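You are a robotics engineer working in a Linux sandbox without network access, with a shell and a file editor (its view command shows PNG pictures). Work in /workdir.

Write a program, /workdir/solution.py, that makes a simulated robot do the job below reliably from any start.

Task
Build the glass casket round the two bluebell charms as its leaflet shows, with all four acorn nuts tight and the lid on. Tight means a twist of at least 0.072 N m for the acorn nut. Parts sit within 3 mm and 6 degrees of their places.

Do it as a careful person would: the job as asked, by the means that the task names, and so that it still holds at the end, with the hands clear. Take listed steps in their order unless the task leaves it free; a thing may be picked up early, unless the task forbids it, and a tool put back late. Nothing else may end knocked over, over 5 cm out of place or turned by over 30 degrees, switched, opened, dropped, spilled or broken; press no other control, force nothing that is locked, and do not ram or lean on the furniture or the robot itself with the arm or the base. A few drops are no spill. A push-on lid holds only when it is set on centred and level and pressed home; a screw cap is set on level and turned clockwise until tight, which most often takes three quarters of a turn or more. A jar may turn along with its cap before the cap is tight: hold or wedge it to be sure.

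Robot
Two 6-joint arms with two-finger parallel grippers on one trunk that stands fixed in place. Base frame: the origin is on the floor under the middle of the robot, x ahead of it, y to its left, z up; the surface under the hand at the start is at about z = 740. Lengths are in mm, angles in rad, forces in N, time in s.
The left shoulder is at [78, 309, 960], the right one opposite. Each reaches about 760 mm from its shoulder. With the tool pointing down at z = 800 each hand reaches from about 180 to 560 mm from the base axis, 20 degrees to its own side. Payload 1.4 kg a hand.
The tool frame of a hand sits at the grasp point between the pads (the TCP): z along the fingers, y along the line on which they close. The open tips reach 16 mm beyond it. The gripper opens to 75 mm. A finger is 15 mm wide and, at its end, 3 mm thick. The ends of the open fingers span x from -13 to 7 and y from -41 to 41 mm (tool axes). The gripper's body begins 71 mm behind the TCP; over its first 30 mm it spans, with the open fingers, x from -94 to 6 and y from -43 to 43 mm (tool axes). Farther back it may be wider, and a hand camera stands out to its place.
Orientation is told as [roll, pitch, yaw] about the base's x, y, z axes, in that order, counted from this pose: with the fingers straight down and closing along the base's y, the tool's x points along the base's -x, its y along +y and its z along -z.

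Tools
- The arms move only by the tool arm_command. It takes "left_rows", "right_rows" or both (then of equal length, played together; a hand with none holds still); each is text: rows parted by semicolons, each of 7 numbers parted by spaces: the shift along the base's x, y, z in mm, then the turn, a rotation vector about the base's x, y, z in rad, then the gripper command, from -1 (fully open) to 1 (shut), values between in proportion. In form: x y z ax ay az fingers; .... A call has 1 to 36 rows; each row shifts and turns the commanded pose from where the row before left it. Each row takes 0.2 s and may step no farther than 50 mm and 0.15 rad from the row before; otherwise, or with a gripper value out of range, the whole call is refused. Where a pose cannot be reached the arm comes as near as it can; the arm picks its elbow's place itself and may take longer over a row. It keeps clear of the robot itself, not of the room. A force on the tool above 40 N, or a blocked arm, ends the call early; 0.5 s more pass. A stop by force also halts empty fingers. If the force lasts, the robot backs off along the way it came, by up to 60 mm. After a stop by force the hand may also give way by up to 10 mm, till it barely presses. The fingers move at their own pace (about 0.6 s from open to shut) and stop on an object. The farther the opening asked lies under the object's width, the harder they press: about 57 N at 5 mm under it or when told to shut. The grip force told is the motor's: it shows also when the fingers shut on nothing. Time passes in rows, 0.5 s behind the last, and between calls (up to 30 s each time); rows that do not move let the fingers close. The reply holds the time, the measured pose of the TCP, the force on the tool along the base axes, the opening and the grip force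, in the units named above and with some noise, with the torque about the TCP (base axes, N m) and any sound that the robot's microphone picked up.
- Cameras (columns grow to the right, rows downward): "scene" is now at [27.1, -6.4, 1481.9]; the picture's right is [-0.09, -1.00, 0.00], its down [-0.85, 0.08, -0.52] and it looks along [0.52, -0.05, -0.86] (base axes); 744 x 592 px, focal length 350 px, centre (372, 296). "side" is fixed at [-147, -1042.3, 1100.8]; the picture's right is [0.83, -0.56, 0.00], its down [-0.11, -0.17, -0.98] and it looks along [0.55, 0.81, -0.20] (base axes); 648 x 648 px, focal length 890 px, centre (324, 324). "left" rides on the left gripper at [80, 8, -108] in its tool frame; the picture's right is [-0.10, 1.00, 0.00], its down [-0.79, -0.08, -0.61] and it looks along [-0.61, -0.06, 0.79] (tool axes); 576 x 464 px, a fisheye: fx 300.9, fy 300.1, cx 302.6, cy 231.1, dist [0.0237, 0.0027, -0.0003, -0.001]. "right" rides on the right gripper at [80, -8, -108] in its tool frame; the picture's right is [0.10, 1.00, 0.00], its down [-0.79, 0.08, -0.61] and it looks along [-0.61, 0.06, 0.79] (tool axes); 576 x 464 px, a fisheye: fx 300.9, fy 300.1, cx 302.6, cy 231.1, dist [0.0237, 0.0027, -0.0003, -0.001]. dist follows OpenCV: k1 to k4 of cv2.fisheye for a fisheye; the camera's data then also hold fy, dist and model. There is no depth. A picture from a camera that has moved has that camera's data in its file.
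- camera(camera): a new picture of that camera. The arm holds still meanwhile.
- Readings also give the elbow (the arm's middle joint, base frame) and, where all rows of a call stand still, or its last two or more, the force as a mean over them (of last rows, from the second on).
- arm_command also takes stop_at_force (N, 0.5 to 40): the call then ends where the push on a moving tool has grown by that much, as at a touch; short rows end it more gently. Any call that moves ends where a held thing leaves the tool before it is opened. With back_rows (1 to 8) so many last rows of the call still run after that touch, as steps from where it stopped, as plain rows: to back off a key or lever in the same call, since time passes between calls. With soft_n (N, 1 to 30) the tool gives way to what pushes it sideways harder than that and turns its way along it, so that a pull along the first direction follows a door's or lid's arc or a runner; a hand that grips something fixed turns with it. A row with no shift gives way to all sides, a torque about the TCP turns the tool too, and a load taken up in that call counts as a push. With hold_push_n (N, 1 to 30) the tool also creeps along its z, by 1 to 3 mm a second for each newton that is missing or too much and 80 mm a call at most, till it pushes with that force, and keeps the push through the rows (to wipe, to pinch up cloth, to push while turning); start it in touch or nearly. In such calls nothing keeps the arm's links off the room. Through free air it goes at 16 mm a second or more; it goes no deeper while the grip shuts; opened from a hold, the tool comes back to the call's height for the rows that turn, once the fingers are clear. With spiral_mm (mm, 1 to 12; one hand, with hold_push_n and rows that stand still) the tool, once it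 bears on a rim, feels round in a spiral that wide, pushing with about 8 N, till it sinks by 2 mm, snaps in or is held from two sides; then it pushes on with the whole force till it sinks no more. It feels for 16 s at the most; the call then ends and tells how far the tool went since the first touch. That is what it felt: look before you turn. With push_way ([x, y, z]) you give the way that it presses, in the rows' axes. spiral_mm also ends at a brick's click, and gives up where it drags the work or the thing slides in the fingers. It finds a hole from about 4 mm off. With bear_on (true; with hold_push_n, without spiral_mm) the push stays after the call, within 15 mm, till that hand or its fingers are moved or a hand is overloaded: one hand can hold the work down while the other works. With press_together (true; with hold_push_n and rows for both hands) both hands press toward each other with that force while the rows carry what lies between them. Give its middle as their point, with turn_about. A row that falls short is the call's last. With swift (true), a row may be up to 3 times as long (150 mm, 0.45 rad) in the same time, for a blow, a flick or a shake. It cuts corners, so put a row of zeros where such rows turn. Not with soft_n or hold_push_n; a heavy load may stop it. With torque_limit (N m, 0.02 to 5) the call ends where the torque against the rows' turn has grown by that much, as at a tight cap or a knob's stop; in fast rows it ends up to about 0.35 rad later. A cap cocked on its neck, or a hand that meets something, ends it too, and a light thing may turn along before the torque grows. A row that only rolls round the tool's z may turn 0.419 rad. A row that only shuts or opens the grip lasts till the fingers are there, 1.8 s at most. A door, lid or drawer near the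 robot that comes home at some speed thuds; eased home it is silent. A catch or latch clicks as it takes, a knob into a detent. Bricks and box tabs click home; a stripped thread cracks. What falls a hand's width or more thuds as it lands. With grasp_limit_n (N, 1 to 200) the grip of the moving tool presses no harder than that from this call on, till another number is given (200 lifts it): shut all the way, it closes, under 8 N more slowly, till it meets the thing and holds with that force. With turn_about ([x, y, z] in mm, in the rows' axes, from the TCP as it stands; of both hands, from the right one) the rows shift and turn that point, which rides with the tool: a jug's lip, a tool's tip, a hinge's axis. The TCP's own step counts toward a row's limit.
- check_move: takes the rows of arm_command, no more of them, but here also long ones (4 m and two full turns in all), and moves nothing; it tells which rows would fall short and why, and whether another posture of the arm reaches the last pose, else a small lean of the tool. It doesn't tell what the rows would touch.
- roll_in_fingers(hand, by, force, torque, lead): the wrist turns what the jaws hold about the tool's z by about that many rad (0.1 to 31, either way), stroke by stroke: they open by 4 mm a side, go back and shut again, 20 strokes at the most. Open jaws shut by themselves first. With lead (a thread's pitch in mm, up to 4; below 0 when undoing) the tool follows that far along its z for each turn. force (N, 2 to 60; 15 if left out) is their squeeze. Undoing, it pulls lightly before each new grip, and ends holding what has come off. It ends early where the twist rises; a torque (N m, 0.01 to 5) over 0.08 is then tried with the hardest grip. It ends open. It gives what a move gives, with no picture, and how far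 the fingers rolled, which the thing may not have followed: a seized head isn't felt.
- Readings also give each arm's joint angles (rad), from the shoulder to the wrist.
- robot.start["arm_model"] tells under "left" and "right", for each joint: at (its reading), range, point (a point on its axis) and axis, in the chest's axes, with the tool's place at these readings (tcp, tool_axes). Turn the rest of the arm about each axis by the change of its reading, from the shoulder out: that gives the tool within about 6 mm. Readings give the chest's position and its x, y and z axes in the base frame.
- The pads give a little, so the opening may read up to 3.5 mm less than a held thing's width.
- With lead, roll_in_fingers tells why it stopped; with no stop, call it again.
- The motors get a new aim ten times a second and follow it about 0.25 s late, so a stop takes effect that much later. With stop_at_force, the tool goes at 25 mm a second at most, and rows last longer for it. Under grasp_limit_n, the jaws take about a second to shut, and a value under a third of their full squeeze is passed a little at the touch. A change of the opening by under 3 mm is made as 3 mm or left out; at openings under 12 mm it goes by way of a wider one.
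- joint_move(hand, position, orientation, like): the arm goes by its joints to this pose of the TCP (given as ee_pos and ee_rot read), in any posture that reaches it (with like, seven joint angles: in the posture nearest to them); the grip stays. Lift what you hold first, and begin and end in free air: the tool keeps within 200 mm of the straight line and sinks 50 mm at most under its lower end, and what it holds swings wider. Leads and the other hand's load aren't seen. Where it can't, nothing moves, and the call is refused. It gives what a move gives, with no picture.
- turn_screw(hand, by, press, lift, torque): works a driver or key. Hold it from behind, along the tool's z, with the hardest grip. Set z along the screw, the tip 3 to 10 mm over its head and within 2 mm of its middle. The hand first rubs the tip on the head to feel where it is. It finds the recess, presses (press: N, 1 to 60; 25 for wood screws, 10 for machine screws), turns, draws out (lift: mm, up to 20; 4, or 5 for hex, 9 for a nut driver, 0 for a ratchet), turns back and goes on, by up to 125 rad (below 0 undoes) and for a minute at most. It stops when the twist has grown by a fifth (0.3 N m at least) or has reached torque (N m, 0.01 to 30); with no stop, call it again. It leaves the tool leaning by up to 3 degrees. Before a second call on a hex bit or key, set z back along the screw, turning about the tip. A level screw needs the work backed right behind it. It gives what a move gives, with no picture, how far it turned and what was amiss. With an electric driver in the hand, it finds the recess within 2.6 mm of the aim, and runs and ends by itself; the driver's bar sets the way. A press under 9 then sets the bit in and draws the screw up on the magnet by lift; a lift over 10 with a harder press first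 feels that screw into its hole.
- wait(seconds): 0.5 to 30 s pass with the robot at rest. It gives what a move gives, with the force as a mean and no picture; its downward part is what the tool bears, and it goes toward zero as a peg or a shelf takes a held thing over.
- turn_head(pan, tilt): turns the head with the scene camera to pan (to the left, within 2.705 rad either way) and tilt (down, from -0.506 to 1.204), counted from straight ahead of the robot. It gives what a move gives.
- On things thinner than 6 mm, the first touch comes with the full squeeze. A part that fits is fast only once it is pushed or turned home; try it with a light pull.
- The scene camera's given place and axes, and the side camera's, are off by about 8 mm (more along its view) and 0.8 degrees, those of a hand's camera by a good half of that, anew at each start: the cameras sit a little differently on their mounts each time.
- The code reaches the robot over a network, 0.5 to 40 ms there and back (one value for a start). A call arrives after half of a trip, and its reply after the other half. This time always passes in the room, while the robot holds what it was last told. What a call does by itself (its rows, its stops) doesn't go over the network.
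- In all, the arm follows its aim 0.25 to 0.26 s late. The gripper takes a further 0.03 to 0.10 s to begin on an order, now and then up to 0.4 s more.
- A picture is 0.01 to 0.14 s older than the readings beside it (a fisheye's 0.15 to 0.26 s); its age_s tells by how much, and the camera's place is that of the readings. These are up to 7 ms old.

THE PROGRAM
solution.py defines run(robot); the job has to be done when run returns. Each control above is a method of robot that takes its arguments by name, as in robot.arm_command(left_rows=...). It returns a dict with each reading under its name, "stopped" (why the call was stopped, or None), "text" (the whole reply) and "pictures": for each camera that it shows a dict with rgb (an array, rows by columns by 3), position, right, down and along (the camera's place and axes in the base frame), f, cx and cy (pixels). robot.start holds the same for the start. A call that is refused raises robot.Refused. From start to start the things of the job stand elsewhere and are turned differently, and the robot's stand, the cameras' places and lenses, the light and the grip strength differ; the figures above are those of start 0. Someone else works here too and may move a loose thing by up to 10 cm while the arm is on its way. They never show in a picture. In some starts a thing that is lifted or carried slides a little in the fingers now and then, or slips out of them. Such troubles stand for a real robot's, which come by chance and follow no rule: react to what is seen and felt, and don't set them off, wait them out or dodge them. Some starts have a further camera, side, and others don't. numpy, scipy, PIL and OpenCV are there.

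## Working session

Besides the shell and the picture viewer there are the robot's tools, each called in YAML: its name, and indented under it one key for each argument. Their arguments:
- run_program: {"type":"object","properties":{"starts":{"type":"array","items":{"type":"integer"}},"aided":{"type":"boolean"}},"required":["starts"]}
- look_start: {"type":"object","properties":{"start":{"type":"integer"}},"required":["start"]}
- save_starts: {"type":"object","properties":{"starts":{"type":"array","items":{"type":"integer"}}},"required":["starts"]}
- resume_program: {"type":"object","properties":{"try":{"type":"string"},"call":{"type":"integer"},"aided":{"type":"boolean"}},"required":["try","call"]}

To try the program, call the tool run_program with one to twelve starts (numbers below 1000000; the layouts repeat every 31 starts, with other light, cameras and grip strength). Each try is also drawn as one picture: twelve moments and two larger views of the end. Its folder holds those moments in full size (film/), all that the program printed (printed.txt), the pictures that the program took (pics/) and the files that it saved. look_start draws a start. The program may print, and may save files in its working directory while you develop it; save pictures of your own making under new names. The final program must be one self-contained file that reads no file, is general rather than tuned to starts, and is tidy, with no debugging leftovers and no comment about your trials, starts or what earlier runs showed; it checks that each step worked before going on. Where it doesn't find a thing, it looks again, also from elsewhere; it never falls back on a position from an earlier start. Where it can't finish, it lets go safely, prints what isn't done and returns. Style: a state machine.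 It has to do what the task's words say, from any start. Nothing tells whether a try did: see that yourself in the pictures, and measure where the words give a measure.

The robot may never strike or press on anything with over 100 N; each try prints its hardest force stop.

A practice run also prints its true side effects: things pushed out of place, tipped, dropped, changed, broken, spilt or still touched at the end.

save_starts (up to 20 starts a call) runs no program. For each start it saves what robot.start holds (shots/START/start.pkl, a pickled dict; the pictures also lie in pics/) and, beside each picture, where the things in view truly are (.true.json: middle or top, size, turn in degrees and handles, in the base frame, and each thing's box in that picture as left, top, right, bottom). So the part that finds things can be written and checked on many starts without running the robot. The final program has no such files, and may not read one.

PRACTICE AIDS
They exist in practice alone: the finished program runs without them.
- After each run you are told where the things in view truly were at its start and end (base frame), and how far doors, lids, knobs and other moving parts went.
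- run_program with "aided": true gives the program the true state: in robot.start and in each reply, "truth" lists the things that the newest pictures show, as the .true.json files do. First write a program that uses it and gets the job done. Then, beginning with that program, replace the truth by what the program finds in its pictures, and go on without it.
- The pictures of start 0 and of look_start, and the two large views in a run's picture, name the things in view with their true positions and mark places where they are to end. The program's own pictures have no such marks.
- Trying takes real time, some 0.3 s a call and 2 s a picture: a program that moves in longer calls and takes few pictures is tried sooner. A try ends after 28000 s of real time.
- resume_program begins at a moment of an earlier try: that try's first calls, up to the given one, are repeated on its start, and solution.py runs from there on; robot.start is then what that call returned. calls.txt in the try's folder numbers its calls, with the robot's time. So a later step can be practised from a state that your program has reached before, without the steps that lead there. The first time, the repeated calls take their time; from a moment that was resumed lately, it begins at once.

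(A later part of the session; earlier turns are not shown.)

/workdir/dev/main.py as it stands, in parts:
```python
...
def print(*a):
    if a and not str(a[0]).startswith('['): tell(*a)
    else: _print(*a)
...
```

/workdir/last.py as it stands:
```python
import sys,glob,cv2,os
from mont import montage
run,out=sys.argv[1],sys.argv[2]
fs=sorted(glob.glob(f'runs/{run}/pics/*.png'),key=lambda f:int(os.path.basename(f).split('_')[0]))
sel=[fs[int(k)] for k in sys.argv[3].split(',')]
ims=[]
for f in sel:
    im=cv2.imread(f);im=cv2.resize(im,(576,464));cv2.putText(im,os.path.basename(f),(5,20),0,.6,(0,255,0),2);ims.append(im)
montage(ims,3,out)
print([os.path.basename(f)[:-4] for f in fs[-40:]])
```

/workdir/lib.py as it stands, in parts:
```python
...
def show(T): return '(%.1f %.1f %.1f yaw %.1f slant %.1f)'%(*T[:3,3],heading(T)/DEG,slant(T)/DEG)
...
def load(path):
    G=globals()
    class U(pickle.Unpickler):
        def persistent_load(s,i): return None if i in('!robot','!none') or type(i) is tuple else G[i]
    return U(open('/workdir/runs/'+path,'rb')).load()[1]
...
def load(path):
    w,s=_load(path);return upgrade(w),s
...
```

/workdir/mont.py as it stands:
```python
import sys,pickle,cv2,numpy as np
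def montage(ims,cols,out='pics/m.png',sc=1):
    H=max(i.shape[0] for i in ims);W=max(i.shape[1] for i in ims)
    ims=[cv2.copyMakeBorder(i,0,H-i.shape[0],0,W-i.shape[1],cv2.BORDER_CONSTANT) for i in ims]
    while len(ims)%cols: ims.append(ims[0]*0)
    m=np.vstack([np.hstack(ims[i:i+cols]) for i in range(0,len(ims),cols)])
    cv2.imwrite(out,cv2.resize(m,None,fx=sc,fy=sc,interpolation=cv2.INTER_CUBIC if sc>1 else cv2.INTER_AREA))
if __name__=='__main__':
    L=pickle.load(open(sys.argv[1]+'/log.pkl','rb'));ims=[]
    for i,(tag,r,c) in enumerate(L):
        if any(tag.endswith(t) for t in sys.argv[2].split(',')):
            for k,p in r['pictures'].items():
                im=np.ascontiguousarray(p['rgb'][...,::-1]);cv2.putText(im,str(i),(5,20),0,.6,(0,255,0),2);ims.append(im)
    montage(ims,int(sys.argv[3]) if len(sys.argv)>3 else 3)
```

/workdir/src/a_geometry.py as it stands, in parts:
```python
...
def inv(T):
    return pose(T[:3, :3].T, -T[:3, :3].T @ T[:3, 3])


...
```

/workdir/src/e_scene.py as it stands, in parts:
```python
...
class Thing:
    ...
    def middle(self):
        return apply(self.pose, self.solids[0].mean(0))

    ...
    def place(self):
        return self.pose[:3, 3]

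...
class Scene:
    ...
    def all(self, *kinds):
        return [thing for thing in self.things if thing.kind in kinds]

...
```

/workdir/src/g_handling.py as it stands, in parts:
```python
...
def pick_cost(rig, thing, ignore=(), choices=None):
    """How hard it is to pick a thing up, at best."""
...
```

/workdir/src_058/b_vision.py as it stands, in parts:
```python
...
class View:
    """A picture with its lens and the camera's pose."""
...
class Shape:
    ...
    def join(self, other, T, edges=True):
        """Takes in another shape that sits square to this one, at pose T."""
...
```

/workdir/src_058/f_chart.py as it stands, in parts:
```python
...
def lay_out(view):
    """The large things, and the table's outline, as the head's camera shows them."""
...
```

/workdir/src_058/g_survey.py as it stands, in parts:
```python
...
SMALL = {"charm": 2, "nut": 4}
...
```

```bash
cd /workdir && sed -n '/def recover/,/def give_up/p;/def find_parts/,/def place_base/p;/def gather_nuts/,/def fit_rim/p;/def step/,/def survey/p' src/k_builder.py; grep -n "hemmed_in\|lift_out" src/*.py; sed -n '/def fit_nuts/,/def tighten_nuts/p' src/k_builder.py
```

```text
    def step(self, state):
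        self.attempt = None
        try:
            following = getattr(self, state)()
        except Exception as trouble:
            print("%s: %s" % (state, trouble))
            say(*[] if isinstance(trouble, Trouble) else [print(traceback.format_exc()[-900:])])
            self.note_setback(state, trouble)
            following = "recover"
        self.idle_steps += 1
        progress = sum(thing.seated for thing in self.scene.things) + len(self.tight)
        if progress > self.progress:
            self.progress, self.recent_setbacks, self.idle_steps = progress, 0, 0
        if following is None or state == "give_up":
            return None
        if self.recent_setbacks > SETBACKS_IN_A_ROW or self.setbacks > SETBACKS_IN_ALL or self.idle_steps > IDLE_STEPS:
            return "give_up"
        return "bring_back" if following in ("fit_charms", "fit_panes", "fit_nuts", "tighten_nuts") and self.astray() else following

    def note_setback(self, state, trouble):
        self.setbacks, self.recent_setbacks = self.setbacks + 1, self.recent_setbacks + 1
        if isinstance(trouble, Lost) and trouble.thing not in self.lost:
            self.lost.append(trouble.thing)
        if isinstance(trouble, Astray):
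            self.bad_sites.append(self.base.pose)
        if self.attempt is not None:
            thing, chosen = self.attempt
            thing.failures.append((chosen.arm, chosen.grip))
        if state != "recover":
            self.interrupted = state

    def unseated(self, *kinds):
        return [thing for thing in self.scene.all(*kinds) if not thing.seated]

    def survey(self):
    def find_parts(self):
        if self.missing():
            self.search_table((self.scene.all("nut board") + [self.base])[0].place)
        return "place_base"

    def site_cost(self, T):
        """What speaks against a pose of the casket: each stud needs an upright hand, and both arms must get at it."""
        points = apply(T, SITE_MARKS)[:, :2]
        studs = np.min([norm(points[:4] - shoulder(side)[:2], axis=1) for side in (1, -1)], axis=0)
        if studs.max() > 490:
            return np.inf
        pane_arm, rim_arm = (self.nearest_arm(self.scene.one(kind).place) for kind in ("rack", "rim"))
        slots = norm(points[4:] - shoulder(pane_arm.side)[:2], axis=1)
        over = np.r_[studs - 415, (studs - 460) * 3, (slots - 450) * 0.6, (rim_arm.distance(T[:3, 3]) - 470) * 0.6, (290 - points[:4, 0]) * 1.5]
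        edge = self.scene.inside(apply(T, np.c_[CORNERS * (65, 45), np.zeros(4)])).min()
        # The arms get in each other's way unless the casket stands across the robot's midline.
        ahead, aside, askew = T[0, 3], abs(T[1, 3]), wrap(heading(T) - np.pi / 2, np.pi) / DEG
        crossing = (aside / 25) ** 2 + (askew / 12) ** 2 + max(aside + 1.1 * (ahead - 370) - 100, 0) ** 2 / 10
        tried = sum(norm((T - bad)[:2, 3]) < 25 and abs(wrap(heading(T) - heading(bad), np.pi)) < 0.2 for bad in self.bad_sites)
        return (np.maximum(over, 0) ** 2).sum() / 150 + crossing + max(20 - edge, 0) / 2 + max(6 - edge, 0) ** 2 + 30 * tried

    def sites(self):
        """Poses for the casket with their costs, the best first. None is turned from its present pose by over a quarter."""
        now = heading(self.base.pose)
        poses = [flat(x, y, TABLE, now + wrap(yaw - now, np.pi))
                 for x, y, yaw in itertools.product(range(280, 471, 10), range(-160, 161, 10), np.arange(12) * np.pi / 12)]
        return sorted(((T, self.site_cost(T)) for T in poses), key=lambda site: site[1])

    def choose_site(self):
        loose, rack = self.unseated("cushion", "lid", *SMALL), self.scene.one("rack")
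        chosen, least = None, np.inf
        for T, cost in self.sites():
            if cost >= least:
                break
            points = apply(T, FOOTPRINT)
            room = self.scene.clearance(points, [self.base, *self.base.parts, *loose], table=False)
            if room > 4:
                cost += max(25 - room, 0) / 3 + max(60 - rack.distance(points).min(), 0) / 6
                cost += sum(4 for thing in loose if thing.distance(points).min() < 20)
                chosen, least = (T, cost) if cost < least else (chosen, least)
        if chosen is None:
            raise Trouble("no room to build the casket")
        say('site', show(chosen), least)
        return Thing("base", chosen)

    def place_base(self):
    def gather_nuts(self):
        """Brings far nuts near while the rim is still there to rake with."""
        for nut in self.unseated("nut") if self.unseated("rim") else ():
            if pick_cost(self, nut) > 12:
                if not nut.studied:
                    self.study(nut)
                chosen = self.uprighting(nut, self.arms) or plan(self, nut, self.resting_poses(nut))
                if chosen is None or chosen.cost > 40 + 30 * self.recent_setbacks:
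                    self.free(nut)
                else:
                    self.shift_to(nut, chosen)
                    self.study(nut)
                return "gather_nuts"
        return "fit_rim"

    def fit_rim(self):
    def recover(self):
        """Gets the hands free and clear, and finds again what was lost."""
        self.clear_hands()
        near = self.base.place
        while self.lost:
            thing = self.lost[-1]
            if thing.kind in SMALL and thing in self.scene.things:
                self.forget(thing)
                near = thing.middle
            elif thing.kind in PANES:
                self.find_pane(thing)
            elif thing.kind in LARGE:
                self.base.parts.pop(thing, None)
                self.find_again(thing)
                self.doubt_around(thing.place)
            self.lost.pop()
        if self.interrupted != "survey" and self.missing():
            if self.vain_searches > 2 * self.uncoverings:
                self.uncoverings, near = self.uncoverings + 1, self.scene.one("lid").place
                self.uncover(self.scene.one("lid"))
            self.search_table(near, self.interrupted != "find_parts")
        for nut in self.unseated("nut"):
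            if nut.hemmed_in and not stands(nut):
                self.lift_out(nut)
        if self.interrupted == "fit_panes" and any(map(self.faces_bails, self.free_slots("long pane"))):
            for charm in self.scene.all("charm"):
                charm.doubtful, charm.misses = charm.seated or charm.doubtful, 2
        return self.interrupted if self.interrupted in ("survey", "find_parts", "place_base", "finish") else "check_parts"

    def give_up(self):
src/e_scene.py:53:        self.seated = self.doubtful = self.hemmed_in = False
src/g_handling.py:220:            thing.hemmed_in = True
src/i_reach.py:63:    def lift_out(self, nut):
src/i_reach.py:65:        nut.hemmed_in = False
src/k_builder.py:401:            if nut.hemmed_in and not stands(nut):
src/k_builder.py:402:                self.lift_out(nut)
    def fit_nuts(self):
        for k, nut in self.nuts.items():
            if nut not in self.tight:
                self.run_down(nut, STUDS[k])
        free = [k for k in range(4) if k not in self.nuts]
        if not free:
            return "tighten_nuts"
        k, nut = min(itertools.product(free, self.unseated("nut")),
                     key=lambda pair: self.stud_arm(STUDS[pair[0]]).distance(pair[1].middle))
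        arm = self.fetch(nut, self.plan_nut(nut, STUDS[k]))
        nut.turned, nut.tried = 0.0, []
        try:
            self.start_nut(arm, STUDS[k])
        except Lost:
            # A nut that has left the fingers right over its stud may have stayed there. The next grip will tell.
            if arm.held is not None or norm((arm.pose[:3, 3] - self.stud_place(STUDS[k]))[:2]) > 6:
                raise
        self.nuts[k], nut.seated, self.base.parts[nut] = nut, True, flat(*STUDS[k], NUT_SEAT, 0)
        self.base.put(self.base.pose)
        return "fit_nuts"

    def tighten_nuts(self):
```

```bash
cd /workdir && export OMP_NUM_THREADS=1 && cat > t8.py <<'EOF'
from lib import *
import lib
lib.say=lambda *a:None
for n in (249,253,273):
    w,s=load(sorted(glob.glob(f'runs/068_start{n}/ck_*.pkl'))[-1][5:]);print(n)
    for t in w.scene.things:
        if t.kind in('bead board','nut board','leaflet','wall','charm','nut'): print('  ',t.kind,show(t.pose),t.middle[:2].round(), (round(pick_cost(w,t),1),round(pick_cost(w,t,w.scene.all('bead board')),1)) if t.kind in SMALL else '')
EOF
python3 t8.py; grep -h "study\|overview" runs/068_start273/detail.txt | cut -c1-220; grep -h "overview" runs/068_start253/detail.txt runs/068_start249/detail.txt| cut -c1-200; sed -n '/def plan_nut/,/def start_nut/p;/def uprighting/,/def plan_nut/p' src/j_nuts.py | head -70; python3 last.py 067_start273 pics/a.png 0 >/dev/null; python3 - <<'EOF'
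import cv2,glob
from mont import montage
ims=[cv2.imread(sorted(glob.glob(f'runs/068_start{n}/pics/00*scene.png'))[-1]) for n in (249,253,273)]
montage([i[100:420,300:744] for i in ims],3,'pics/a.png',1.4)
EOF
```

```text
249
   nut board (613.2 -208.9 740.0 yaw 176.1 slant 0.0) [ 613. -209.] 
   leaflet (664.9 132.0 740.0 yaw -1.1 slant 0.0) [763. 130.] 
   wall (863.3 128.1 740.0 yaw -1.1 slant 0.0) [1021.  125.] 
   leaflet (658.9 -518.9 740.0 yaw -0.8 slant 0.0) [ 757. -520.] 
   bead board (520.1 -337.7 740.0 yaw 0.7 slant 0.0) [ 520. -338.] 
   nut (360.3 93.5 746.5 yaw -2.9 slant 90.0) [367.  93.] (np.float64(0.7), np.float64(0.7))
   charm (364.2 -48.3 740.0 yaw 174.0 slant 0.0) [364. -48.] (np.float64(0.0), np.float64(0.0))
   nut (354.0 -5.1 746.4 yaw 157.0 slant 90.0) [348.  -2.] (np.float64(0.0), np.float64(0.0))
   nut (379.4 -107.7 746.5 yaw -130.8 slant 90.0) [ 375. -113.] (np.float64(0.0), np.float64(0.0))
   nut (555.1 -256.6 746.5 yaw 135.0 slant 90.0) [ 550. -252.] (np.float64(20.2), np.float64(13.7))
   charm (776.9 -193.8 740.0 yaw -98.7 slant 0.0) [ 777. -194.] (inf, inf)
253
   nut board (259.6 -343.0 740.0 yaw -47.6 slant 0.0) [ 260. -343.] 
   leaflet (607.9 -196.0 740.0 yaw -43.8 slant 0.0) [ 679. -264.] 
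   wall (741.8 -324.5 740.0 yaw -43.8 slant 0.0) [ 856. -433.] 
   leaflet (132.5 -679.6 740.0 yaw -41.7 slant 0.0) [ 206. -745.] 
   bead board (230.6 -370.5 740.0 yaw -47.4 slant 0.0) [ 231. -371.] 
   nut (198.0 -472.2 740.0 yaw 0.0 slant 0.0) [ 198. -472.] (inf, np.float64(0.0))
   nut (347.9 -8.8 746.4 yaw 82.6 slant 90.0) [349.  -2.] (np.float64(0.0), np.float64(0.0))
   nut (308.0 -55.4 746.4 yaw 103.3 slant 90.0) [306. -49.] (np.float64(0.0), np.float64(0.0))
   charm (182.7 -235.1 740.1 yaw 42.7 slant 0.0) [ 183. -235.] (inf, inf)
   nut (394.5 -452.5 746.4 yaw 18.1 slant 90.0) [ 401. -450.] (np.float64(0.1), np.float64(0.1))
   charm (294.7 -406.2 747.7 yaw -19.9 slant 15.0) [ 294. -407.] (inf, np.float64(3.3))
273
   nut board (537.5 -286.5 740.0 yaw -1.0 slant 0.0) [ 538. -286.] 
   leaflet (661.1 35.0 740.0 yaw 0.2 slant 0.0) [760.  35.] 
   wall (841.9 35.6 740.0 yaw 0.2 slant 0.0) [999.  36.] 
   leaflet (657.4 -619.4 740.0 yaw -0.6 slant 0.0) [ 756. -620.] 
   bead board (515.9 -434.0 740.0 yaw -0.6 slant 0.0) [ 516. -434.] 
   charm (371.8 -420.3 740.3 yaw -144.7 slant 0.1) [ 372. -420.] (np.float64(0.0), np.float64(0.0))
   nut (549.5 -289.6 754.4 yaw 137.1 slant 90.0) [ 544. -285.] (np.float64(1.1), np.float64(1.1))
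   charm (767.9 -323.0 740.0 yaw -102.7 slant 0.0) [ 768. -323.] (inf, inf)
   nut (415.6 -25.9 746.4 yaw -5.7 slant 90.0) [423. -27.] (np.float64(1.0), np.float64(1.0))
   nut (344.2 -224.8 746.4 yaw 88.2 slant 90.0) [ 344. -218.] (np.float64(0.0), np.float64(0.0))
   nut (542.2 -339.5 746.5 yaw 24.8 slant 90.0) [ 549. -337.] (np.float64(16.5), np.float64(15.8))
[47] overview 0 [('charm', array([ 373., -407.])), ('nut', array([ 548., -281.])), ('charm', array([ 751., -310.])), ('nut', array([425., -25.])), ('nut', array([ 347., -212.]))]
[50]    study r charm 0.58 (372.0 -419.6 740.0 yaw -144.8 slant 0.0) [ 372. -420.]
[52]    study r charm 0.5 (371.8 -420.3 740.3 yaw -144.7 slant 0.1) [ 372. -420.]
[54]    study r charm 0.09 (544.6 -272.4 748.0 yaw 136.8 slant 0.0) [ 543. -281.]
[54]    study r nut 1.17 (549.2 -289.8 754.4 yaw 137.5 slant 90.0) [ 543. -281.]
[56]    study r charm 0.09 (539.8 -294.6 748.0 yaw -117.5 slant 0.0) [ 544. -285.]
[56]    study r nut 1.23 (549.5 -289.6 754.4 yaw 137.1 slant 90.0) [ 544. -285.]
[58]    study r charm 0.54 (768.4 -322.6 740.1 yaw -103.1 slant 0.0) [ 767. -323.]
[61]    study r charm 0.6 (767.9 -323.0 740.0 yaw -102.7 slant 0.0) [ 768. -323.]
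[65]    study l charm 0.09 (422.6 -16.1 740.0 yaw -155.4 slant 0.0) [422. -27.]
[65]    study l nut 0.87 (416.9 -25.4 746.4 yaw -9.6 slant 90.0) [422. -27.]
[67]    study l charm 0.1 (431.5 -30.0 740.0 yaw -152.5 slant 0.0) [424. -27.]
[67]    study l nut 1.08 (415.6 -25.9 746.4 yaw -5.7 slant 90.0) [424. -27.]
[71]    study r charm 0.14 (351.3 -225.1 746.2 yaw 9.0 slant 19.6) [ 344. -220.]
[71]    study r nut 1.2 (344.1 -224.0 746.4 yaw 87.8 slant 90.0) [ 344. -220.]
[73]    study r charm 0.12 (352.5 -223.2 744.5 yaw 1.6 slant 19.0) [ 344. -217.]
[73]    study r nut 1.19 (344.2 -224.8 746.4 yaw 88.2 slant 90.0) [ 344. -217.]
[75] overview 1 [('nut', array([ 547., -337.]))]
[77]    study r charm 0.12 (556.3 -340.0 746.3 yaw 142.0 slant 21.8) [ 546. -337.]
[77]    study r nut 1.05 (541.9 -338.8 746.4 yaw 23.9 slant 90.0) [ 546. -337.]
[79]    study r charm 0.09 (558.4 -341.0 740.0 yaw -113.6 slant 0.0) [ 548. -336.]
[79]    study r nut 1.14 (542.2 -339.5 746.5 yaw 24.8 slant 90.0) [ 548. -336.]
[48] overview 0 [('nut', array([ 397., -451.])), ('nut', array([ 192., -473.])), ('nut', array([348.,  -1.])), ('nut', array([301., -47.])), ('nut', array([ 513., -472.]))]
[75] overview 1 [('nut', array([ 400., -450.]))]
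[81] overview 2 []
[83] overview 3 []
[86] overview 4 []
[88] overview 5 [('nut', array([ 515., -471.]))]
[95] overview 6 []
[99] overview 7 [('nut', array([ 403., -447.])), ('nut', array([ 199., -222.]))]
[111] overview 8 []
[114] overview 9 [('nut', array([ 515., -471.]))]
[121] overview 10 []
[124] overview 11 []
[127] overview 12 [('nut', array([ 400., -447.]))]
[133] overview 13 []
[136] overview 14 [('nut', array([ 518., -472.]))]
[144] overview 15 []
[171] overview 0 [('nut', array([ 397., -451.])), ('nut', array([ 319., -426.]))]
[47] overview 0 [('charm', array([ 767., -187.])), ('nut', array([369.,  92.])), ('charm', array([363., -47.])), ('nut', array([351.,  -2.])), ('nut', array([ 375., -107.])), ('nut', array([ 548., -24
[80] overview 1 []
[82] overview 2 []
[84] overview 3 [('nut', array([ 771., -195.]))]
[92] overview 4 []
[94] overview 5 []
[97] overview 6 []
[100] overview 7 [('charm', array([ 772., -189.]))]
[102] overview 8 []
[104] overview 9 [('nut', array([ 767., -187.]))]
[106] overview 10 [('nut', array([ 771., -189.]))]
[108] overview 11 []
[110] overview 12 [('nut', array([581., 175.]))]
[117] overview 13 []
[119] overview 14 []
[123] overview 15 []
[152] overview 0 [('charm', array([ 767., -187.]))]
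    def uprighting(self, nut, arms):
        """A plan that stands a lying nut where one of the arms can take it from straight above."""
        ways = [(0, arm, grip) for arm in arms for grip in NUT_GRIPS[::2]]
        spots = [(T[:2, 3], cost + onward_cost(ways, T)) for T, cost in self.spots(nut, 12, arms)]
        return plan(self, nut, lambda grip: stood_up(grip, spots), UPRIGHTING_GRIPS)

    def laying_ready(self, nut):
        """A plan that lays a lying nut down so that it can be stood up next."""
        choices = [grip for grip in UPRIGHTING_GRIPS if -0.55 < grip.tilt < 0 or grip.tilt > 0.75]
        poses = self.resting_poses(nut, [(0, arm, grip) for arm in self.arms for grip in choices])[:120]
        return plan(self, nut, [(T, cost + pick_cost(self, Thing("nut", T), [nut], choices)) for T, cost in poses])

    def plan_staging(self, nut, arm, haste):
        """A plan that brings a nut a step nearer to standing ready for an arm. Roundabout ones count against it by `haste`."""
        planners = [lambda: self.uprighting(nut, [arm]), lambda: self.uprighting(nut, self.arms), lambda: self.laying_ready(nut),
                    lambda: plan(self, nut, self.resting_poses(nut, arms=[arm])), lambda: plan(self, nut, self.resting_poses(nut))]
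        chosen, least = None, np.inf
        for rank, planner in enumerate(planners[3 * stands(nut):]):
            option = planner() if least > 18 + haste * rank else None
            if option is not None and option.cost + haste * rank < least:
                chosen, least = option, option.cost + haste * rank
        return chosen

    def plan_nut(self, nut, stud):
    def plan_nut(self, nut, stud):
        """A plan that takes a nut upright to a stud, after standing it up and bringing it near as needed."""
        arm = self.stud_arm(stud)
        start = self.on_stud(stud, self.stroke_range(arm, stud)[1])
        for k in range(7):
            if not nut.studied:
                self.study(nut)
            if stands(nut):
                chosen = plan(self, nut, lambda grip: [(start @ inv(grip.pose), 0)], NUT_GRIPS, [arm])
                if chosen is not None and chosen.cost < 25 + 5 * k:
                    return chosen
            staging = self.plan_staging(nut, arm, 10 + 8 * k)
            if staging is None:
                self.free(nut)
            else:
                self.shift_to(nut, staging)
        raise Trouble("a nut does not come to stand within reach")

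    def turn(self, arm, stud, yaws, height, **options):
        return arm.send([forward(arm.side, arm.motors(self.on_stud(stud, yaw, height))) for yaw in yaws], **options)

    def twist_felt(self, arm):
        return self.reply[arm.name + "_wrist_torque"][2]

    def height_over(self, arm, stud):
        """Looks how high the held nut is over its seat on a stud."""
        arm.send([], hold=1)
        view = arm.look()
        register(view, self.base, lifted=True)
        return (view.pose @ inv(arm.mount) @ arm.hold)[2, 3] - self.stud_place(stud)[2]

    def holds_fast(self, arm, stud):
        """Pulls lightly at the held nut. It counts as loose only if it is twice seen to draw away from the casket."""
        low = arm.pose
        with contextlib.suppress(Lost):
            start = self.height_over(arm, stud)
            for pull in (13 + arm.push, 9):
                arm.nudge((0, 0, pull), pace=4, hold=1)
                drawn = self.height_over(arm, stud) - start
                say('   pulled', drawn, dif(low, arm.pose), arm.push)
                if drawn < max(0.7 * (arm.pose - low)[2, 3], 4.2):
                    break
            else:
                return False
        press_down(arm, low, 0, beyond=1)
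        return True
```

View /workdir/pics/a.png

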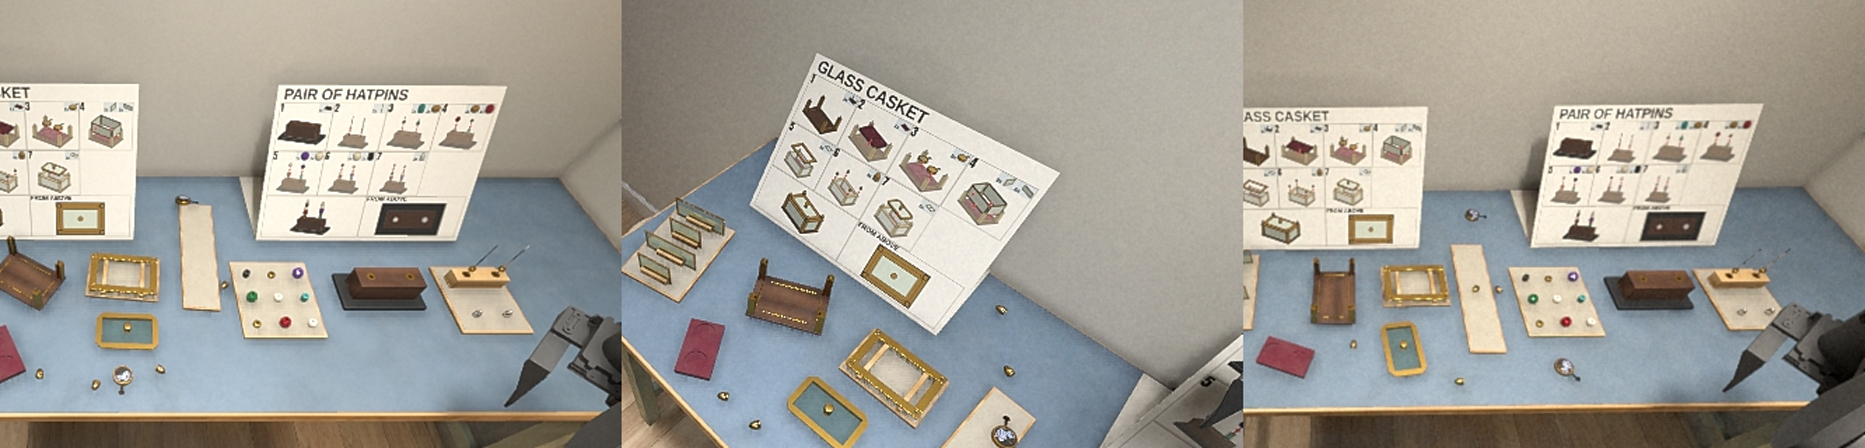

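```bash
cd /workdir && export OMP_NUM_THREADS=1 && cat > t9.py <<'EOF'
import glob,json,os,sys,numpy as np
fs=sorted(glob.glob(f'runs/{sys.argv[1]}/pics/*.json'),key=lambda f:int(os.path.basename(f).split('_')[0]))
out=[]
for f in fs:
    if 'left' in f or 'side' in f: continue
    d=json.load(open(f));p=np.array(d['position']);a=np.array(d['along'])*.98-np.array(d['down'])*.2;q=p+a*(746-p[2])/a[2]
    if 'scene' in f: out.append(os.path.basename(f)[:-5]);continue
    if q[1]<-200 and q[0]>470: out.append('%s(%d,%d,h%d)'%(os.path.basename(f).split('_')[0],q[0],q[1],p[2]-740))
print(' '.join(out))
EOF
python3 t9.py 067_start273; echo; python3 t9.py 067_start249; sed -n '/^def chart_of/,/^def /p' src/*.py; sed -n '/def forget/,/def /p;/def check_parts/,/def fit_cushion/p' src/k_builder.py; sed -n '/^class Thing/,/^class Scene/p' src/e_scene.py; sed -n '/def park/,/def /p' src/e_scene.py
```

```text
000_scene 009_scene 060_scene 078(716,-317,h180) 081(541,-301,h156) 083(549,-332,h172) 086(513,-279,h171) 088(582,-308,h165) 097(596,-226,h356) 099(611,-416,h151) 102(597,-497,h175) 104(496,-228,h360) 106(695,-225,h359) 109(583,-306,h162) 111(549,-333,h172) 114(748,-296,h200) 117(754,-352,h215) 295(770,-278,h79) 341(668,-334,h167) 345(672,-350,h183) 347(698,-328,h78) 357(675,-353,h72) 368(631,-345,h46) 1031(588,-305,h163) 1033(549,-335,h174) 1035(568,-330,h102) 1206(607,-422,h159) 1208(590,-492,h171) 1210(588,-452,h113) 1218(583,-449,h111) 1227(591,-446,h112) 1236(576,-447,h108) 1245(589,-449,h112) 1253(587,-448,h112) 1262(589,-442,h110) 1270(581,-441,h107) 1279(586,-450,h113) 1288(583,-454,h112) 1296(589,-442,h112)

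000_scene 009_scene 061_scene 073(792,-217,h174) 096(582,-206,h150) 098(556,-253,h180) 101(489,-213,h167) 103(495,-213,h179) 110(710,-216,h358) 115(792,-218,h173) 446(804,-217,h157) 449_scene 453(791,-218,h174) 455(493,-208,h175) 458(494,-214,h180) 460(706,-217,h354) 465(791,-218,h173) 531(685,-232,h183) 540(666,-232,h53) 948(584,-216,h151) 950(634,-315,h154) 952(547,-269,h164) 962_scene 1015_scene 1017(581,-213,h149) 1019(648,-316,h159) 1521(586,-227,h149) 1523(648,-315,h158) 1525(585,-229,h146) 1527(643,-314,h157) 1529(584,-230,h145) 1532(643,-315,h157) 1535(587,-228,h147) 1537(638,-315,h156) 1539(586,-228,h146) 1541(639,-314,h156) 1543(585,-228,h147) 1545(644,-314,h157) 1547(585,-228,h146) 1549(642,-315,h155) 1551(585,-228,h146) 1554(642,-314,h157) 1556(586,-229,h147) 1558(640,-316,h156) 1560(587,-229,h148) 1562(639,-315,h155)
def chart_of(scene, view, but=(), margin=3, plates=False):
    """The chart of a picture, with the things in `but` left out, or all of them but their flat tops."""
    bodies = [body for thing in but if thing.kind not in ("wall", "guard") for body in thing.bodies(plates and thing.kind in PLATES)]
    return Chart(view.without(*bodies, margin=margin), GRID[scene.free_around(GRID) > 15])


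def past_load(view):
    def check_parts(self):
        """After a setback, looks at the parts in the casket that have not been seen to sit well since."""
        for thing in [part for part in self.base.parts if part.doubtful]:
            arm = self.nearest_arm(thing.place)
            arm.grip = -1.0
            arm.travel(arm.viewpoint(thing.middle, 0.65, distance=70))
            self.judge(arm, thing)
        return "fit_cushion"

    def fit_cushion(self):
    def forget(self, thing):
        """Takes a charm or nut out of the scene, to be sought anew."""
        self.scene.things.remove(thing)
        self.forgotten.append(thing)
        self.base.parts.pop(thing, None)
        self.nuts = {k: nut for k, nut in self.nuts.items() if nut is not thing}

    def find_pane(self, pane):
class Thing:
    def __init__(self, kind, T):
        self.anchor, self.groove, self.seat, self.parts, self.views = None, None, None, {}, []
        self.seated = self.doubtful = self.hemmed_in = False
        self.misses, self.drags, self.failures = 0, 0, []
        self.become(kind, T)

    def become(self, kind, T):
        self.kind, self.pose, self.solids, self.studied = kind, T, np.array(SOLIDS[kind], float), False

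    @property
    def shape(self):
        if not self.parts:
            return SHAPES[self.kind]
        walled = any(part.kind == "rim" for part in self.parts)
        shape = Shape().join(SHAPES["walled base" if walled else self.kind], np.eye(4))
        for part, seat in self.parts.items():
            shape.join(part.shape, seat, edges=part.kind == "rim" and part.seated or self.kind == "rack")
        return shape

    def put(self, T):
        """Sets the pose of the thing and of the parts that it carries."""
        self.pose = T
        for part, seat in self.parts.items():
            part.pose = T @ seat

    @property
    def middle(self):
        return apply(self.pose, self.solids[0].mean(0))

    def corners(self):
        return apply(self.pose, box_corners(self.solids[:, 0].min(0), self.solids[:, 1].max(0)))

    def bodies(self, first=0):
        return [apply(self.pose, box_corners(low, high)) for low, high in self.solids[first:]]

    @property
    def place(self):
        return self.pose[:3, 3]

    def distance(self, points):
        """How far each point is outside the thing."""
        local = apply(inv(self.pose), points)[:, None]
        outside = np.maximum(self.solids[:, 0] - local, local - self.solids[:, 1])
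        return (norm(np.maximum(outside, 0), axis=2) + np.minimum(outside.max(2), 0)).min(1)

    def skin(self, pitch=9.0):
        """Points all over the thing's boxes, in its own frame."""
        grids = [itertools.product(*(np.linspace(a, b, int((b - a) / pitch) + 2) for a, b in zip(low, high)))
                 for low, high in self.solids]
        return np.array([point for grid in grids for point in grid])


class Scene:
    def park(self):
        """Takes the hand out of the way; the other one first, where that bars its way."""
        other = self.rig.other(self)
        try:
            self._route(self.home)
        except Trouble:
            if other.parked or other.held is not None:
                raise
            other._route(other.home)
            other.parked = True
            self._route(self.home)
        self.parked = True

    def viewpoint(self, target, turn=0.0, tilt=0.0, lean=0.0, distance=90.0, aside=(15, 0)):
```

```bash
cd /workdir && export OMP_NUM_THREADS=1 && sed -n '/^def pview/,/^def /p' trk.py; cat > t10.py <<'EOF'
from lib import *
import lib
from multiprocessing import Pool
def pv(f):
    d=json.load(open(f[:-4]+'.json'));d['rgb']=cv2.imread(f)[...,::-1].copy();return View(d)
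def one(r):
    S=[];lib.say=lambda *a:S.append('%s %.2f'%a)
    f=[f for f in sorted(glob.glob(f'runs/{r}/pics/0[01]*scene.png'))][1]
    sc=lay_out(pv(f));L=sc.all('leaflet');b=sc.all('bead board');n=sc.all('nut board')
    rel=lambda t:(inv(L[0].pose)@t.pose)[:2,3].round()
    return r,S[-4:],show(L[0].pose),'leaf2',[rel(t) for t in L[1:]],'bead',[rel(t) for t in b],[t.place[:2].round() for t in b],'nutb',[rel(t) for t in n]
if __name__=='__main__':
    rs=[r for r in sorted(os.listdir('runs')) if r[:3] in('067','059')]
    for o in Pool(2).imap(one,rs): print(*o)
EOF
time python3 t10.py
```

```text
def pview(f):
    j=json.load(open(f[:-4]+'.json'));j['rgb']=np.ascontiguousarray(cv2.imread(f)[...,::-1]);return View(j)
def track(run,B,lo=0,hi=1e9,minc=60):
059_start217 ['nut board 0.83', 'leaflet 0.92', 'leaflet 0.80', 'bead board 0.83'] (674.5 63.0 740.0 yaw 0.4 slant 0.0) leaf2 [array([  -5., -692.])] bead [array([-151., -496.])] [array([ 528., -434.])] nutb [array([-165., -349.])]
059_start218 ['nut board 0.85', 'leaflet 0.84', 'leaflet 0.73', 'bead board 0.62'] (680.5 132.0 740.0 yaw 0.8 slant 0.0) leaf2 [array([   2., -710.])] bead [array([-151., -491.])] [array([ 536., -361.])] nutb [array([ -41., -351.])]
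059_start220 ['nut board 0.93', 'leaflet 0.88', 'leaflet 0.80', 'bead board 0.80'] (664.0 31.0 740.0 yaw -0.1 slant 0.0) leaf2 [array([  -2., -659.])] bead [array([-146., -463.])] [array([ 517., -432.])] nutb [array([-153., -278.])]
059_start222 ['nut board 0.69', 'leaflet 0.92', 'leaflet 0.20', 'bead board 0.28'] (603.5 -196.5 740.0 yaw -44.4 slant 0.0) leaf2 [array([ -19., -663.])] bead [array([-153., -488.])] [array([ 153., -438.])] nutb [array([-143., -352.])]
059_start224 ['nut board 0.89', 'leaflet 0.86', 'leaflet 0.80', 'bead board 0.84'] (667.5 153.5 740.0 yaw 1.4 slant 0.0) leaf2 [array([  -2., -657.])] bead [array([-146., -454.])] [array([ 532., -303.])] nutb [array([-155., -294.])]
059_start228 ['nut board 0.93', 'leaflet 0.92', 'leaflet 0.80', 'bead board 0.80'] (678.0 67.5 740.0 yaw -4.0 slant 0.0) leaf2 [array([  27., -745.])] bead [array([-124., -570.])] [array([ 515., -492.])] nutb [array([-134., -432.])]
059_start231 ['nut board 0.89', 'leaflet 0.90', 'leaflet 0.80', 'bead board 0.81'] (676.0 32.5 740.0 yaw -1.7 slant 0.0) leaf2 [array([   6., -629.])] bead [array([-143., -434.])] [array([ 520., -397.])] nutb [array([ -97., -295.])]
059_start235 ['nut board 0.95', 'leaflet 0.89', 'leaflet 0.79', 'bead board 0.86'] (620.5 20.0 740.0 yaw -0.4 slant 0.0) leaf2 [array([  -2., -650.])] bead [array([-145., -462.])] [array([ 472., -441.])] nutb [array([-134., -302.])]
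059_start238 ['nut board 0.90', 'leaflet 0.90', 'leaflet 0.80', 'bead board 0.84'] (591.0 164.5 740.0 yaw 2.2 slant 0.0) leaf2 [array([  -9., -698.])] bead [array([-147., -495.])] [array([ 463., -335.])] nutb [array([-207., -354.])]
059_start240 ['nut board 0.95', 'leaflet 0.83', 'leaflet 0.81', 'bead board 0.85'] (602.0 81.5 740.0 yaw 1.9 slant 0.0) leaf2 [array([  -7., -666.])] bead [array([-144., -466.])] [array([ 474., -389.])] nutb [array([-115., -320.])]
059_start245 ['nut board 0.96', 'leaflet 0.90', 'leaflet 0.79', 'bead board 0.87'] (659.5 20.0 740.0 yaw -1.9 slant 0.0) leaf2 [array([   0., -608.])] bead [array([-144., -422.])] [array([ 501., -397.])] nutb [array([-156., -273.])]
059_start246 ['nut board 0.93', 'leaflet 0.89', 'leaflet 0.83', 'bead board 0.85'] (599.5 194.0 740.0 yaw -0.1 slant 0.0) leaf2 [array([ -12., -717.])] bead [array([-148., -534.])] [array([ 451., -339.])] nutb [array([-155., -384.])]
067_start249 ['nut board 0.90', 'leaflet 0.83', 'leaflet 0.82', 'bead board 0.86'] (655.5 145.5 740.0 yaw -1.0 slant 0.0) leaf2 [array([   7., -654.])] bead [array([-137., -474.])] [array([ 511., -326.])] nutb [array([ -33., -338.])]
067_start251 ['nut board 0.93', 'leaflet 0.89', 'leaflet 0.81', 'bead board 0.83'] (683.5 7.0 740.0 yaw -1.9 slant 0.0) leaf2 [array([   3., -662.])] bead [array([-145., -467.])] [array([ 524., -455.])] nutb [array([-153., -281.])]
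067_start253 ['nut board 0.66', 'leaflet 0.93', 'leaflet 0.22', 'bead board 0.31'] (591.0 -200.0 740.0 yaw -44.7 slant 0.0) leaf2 [array([  -8., -678.])] bead [array([-151., -387.])] [array([ 211., -368.])] nutb [array([-146., -354.])]
067_start255 ['nut board 0.92', 'leaflet 0.82', 'leaflet 0.83', 'bead board 0.84'] (656.5 147.0 740.0 yaw 0.8 slant 0.0) leaf2 [array([   1., -638.])] bead [array([-140., -443.])] [array([ 523., -297.])] nutb [array([-148., -287.])]
067_start257 ['nut board 0.91', 'leaflet 0.89', 'leaflet 0.81', 'bead board 0.84'] (649.0 80.0 740.0 yaw 0.1 slant 0.0) leaf2 [array([   9., -664.])] bead [array([-132., -469.])] [array([ 517., -389.])] nutb [array([-149., -330.])]
067_start259 ['nut board 0.92', 'leaflet 0.88', 'leaflet 0.82', 'bead board 0.84'] (659.0 69.5 740.0 yaw -1.0 slant 0.0) leaf2 [array([  11., -728.])] bead [array([-134., -550.])] [array([ 515., -478.])] nutb [array([-146., -415.])]
067_start262 ['nut board 0.87', 'leaflet 0.79', 'leaflet 0.66', 'bead board 0.77'] (697.5 43.5 740.0 yaw -1.5 slant 0.0) leaf2 [array([  13., -631.])] bead [array([-141., -434.])] [array([ 545., -386.])] nutb [array([ -92., -294.])]
067_start264 ['nut board 0.94', 'leaflet 0.86', 'leaflet 0.82', 'bead board 0.84'] (652.0 97.5 740.0 yaw -0.4 slant 0.0) leaf2 [array([   7., -672.])] bead [array([-135., -483.])] [array([ 513., -385.])] nutb [array([-146., -334.])]
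067_start267 ['nut board 0.91', 'leaflet 0.90', 'leaflet 0.81', 'bead board 0.82'] (638.5 112.0 740.0 yaw 1.4 slant 0.0) leaf2 [array([ -30., -664.])] bead [array([-167., -462.])] [array([ 482., -353.])] nutb [array([-172., -326.])]
067_start269 ['nut board 0.80', 'leaflet 0.77', 'leaflet 0.81', 'bead board 0.67'] (637.0 165.0 740.0 yaw 1.5 slant 0.0) leaf2 [array([ -15., -704.])] bead [array([-158., -499.])] [array([ 492., -338.])] nutb [array([-221., -357.])]
067_start273 ['nut board 0.95', 'leaflet 0.80', 'leaflet 0.80', 'bead board 0.84'] (640.0 41.5 740.0 yaw 0.3 slant 0.0) leaf2 [array([   3., -648.])] bead [array([-141., -465.])] [array([ 501., -424.])] nutb [array([-127., -309.])]
067_start275 ['nut board 0.97', 'leaflet 0.74', 'leaflet 0.81', 'bead board 0.86'] (652.5 60.5 740.0 yaw 1.9 slant 0.0) leaf2 [array([ -26., -665.])] bead [array([-161., -463.])] [array([ 507., -407.])] nutb [array([-164., -313.])]
real	0m16.661s
user	0m31.019s
sys	0m0.362s
```

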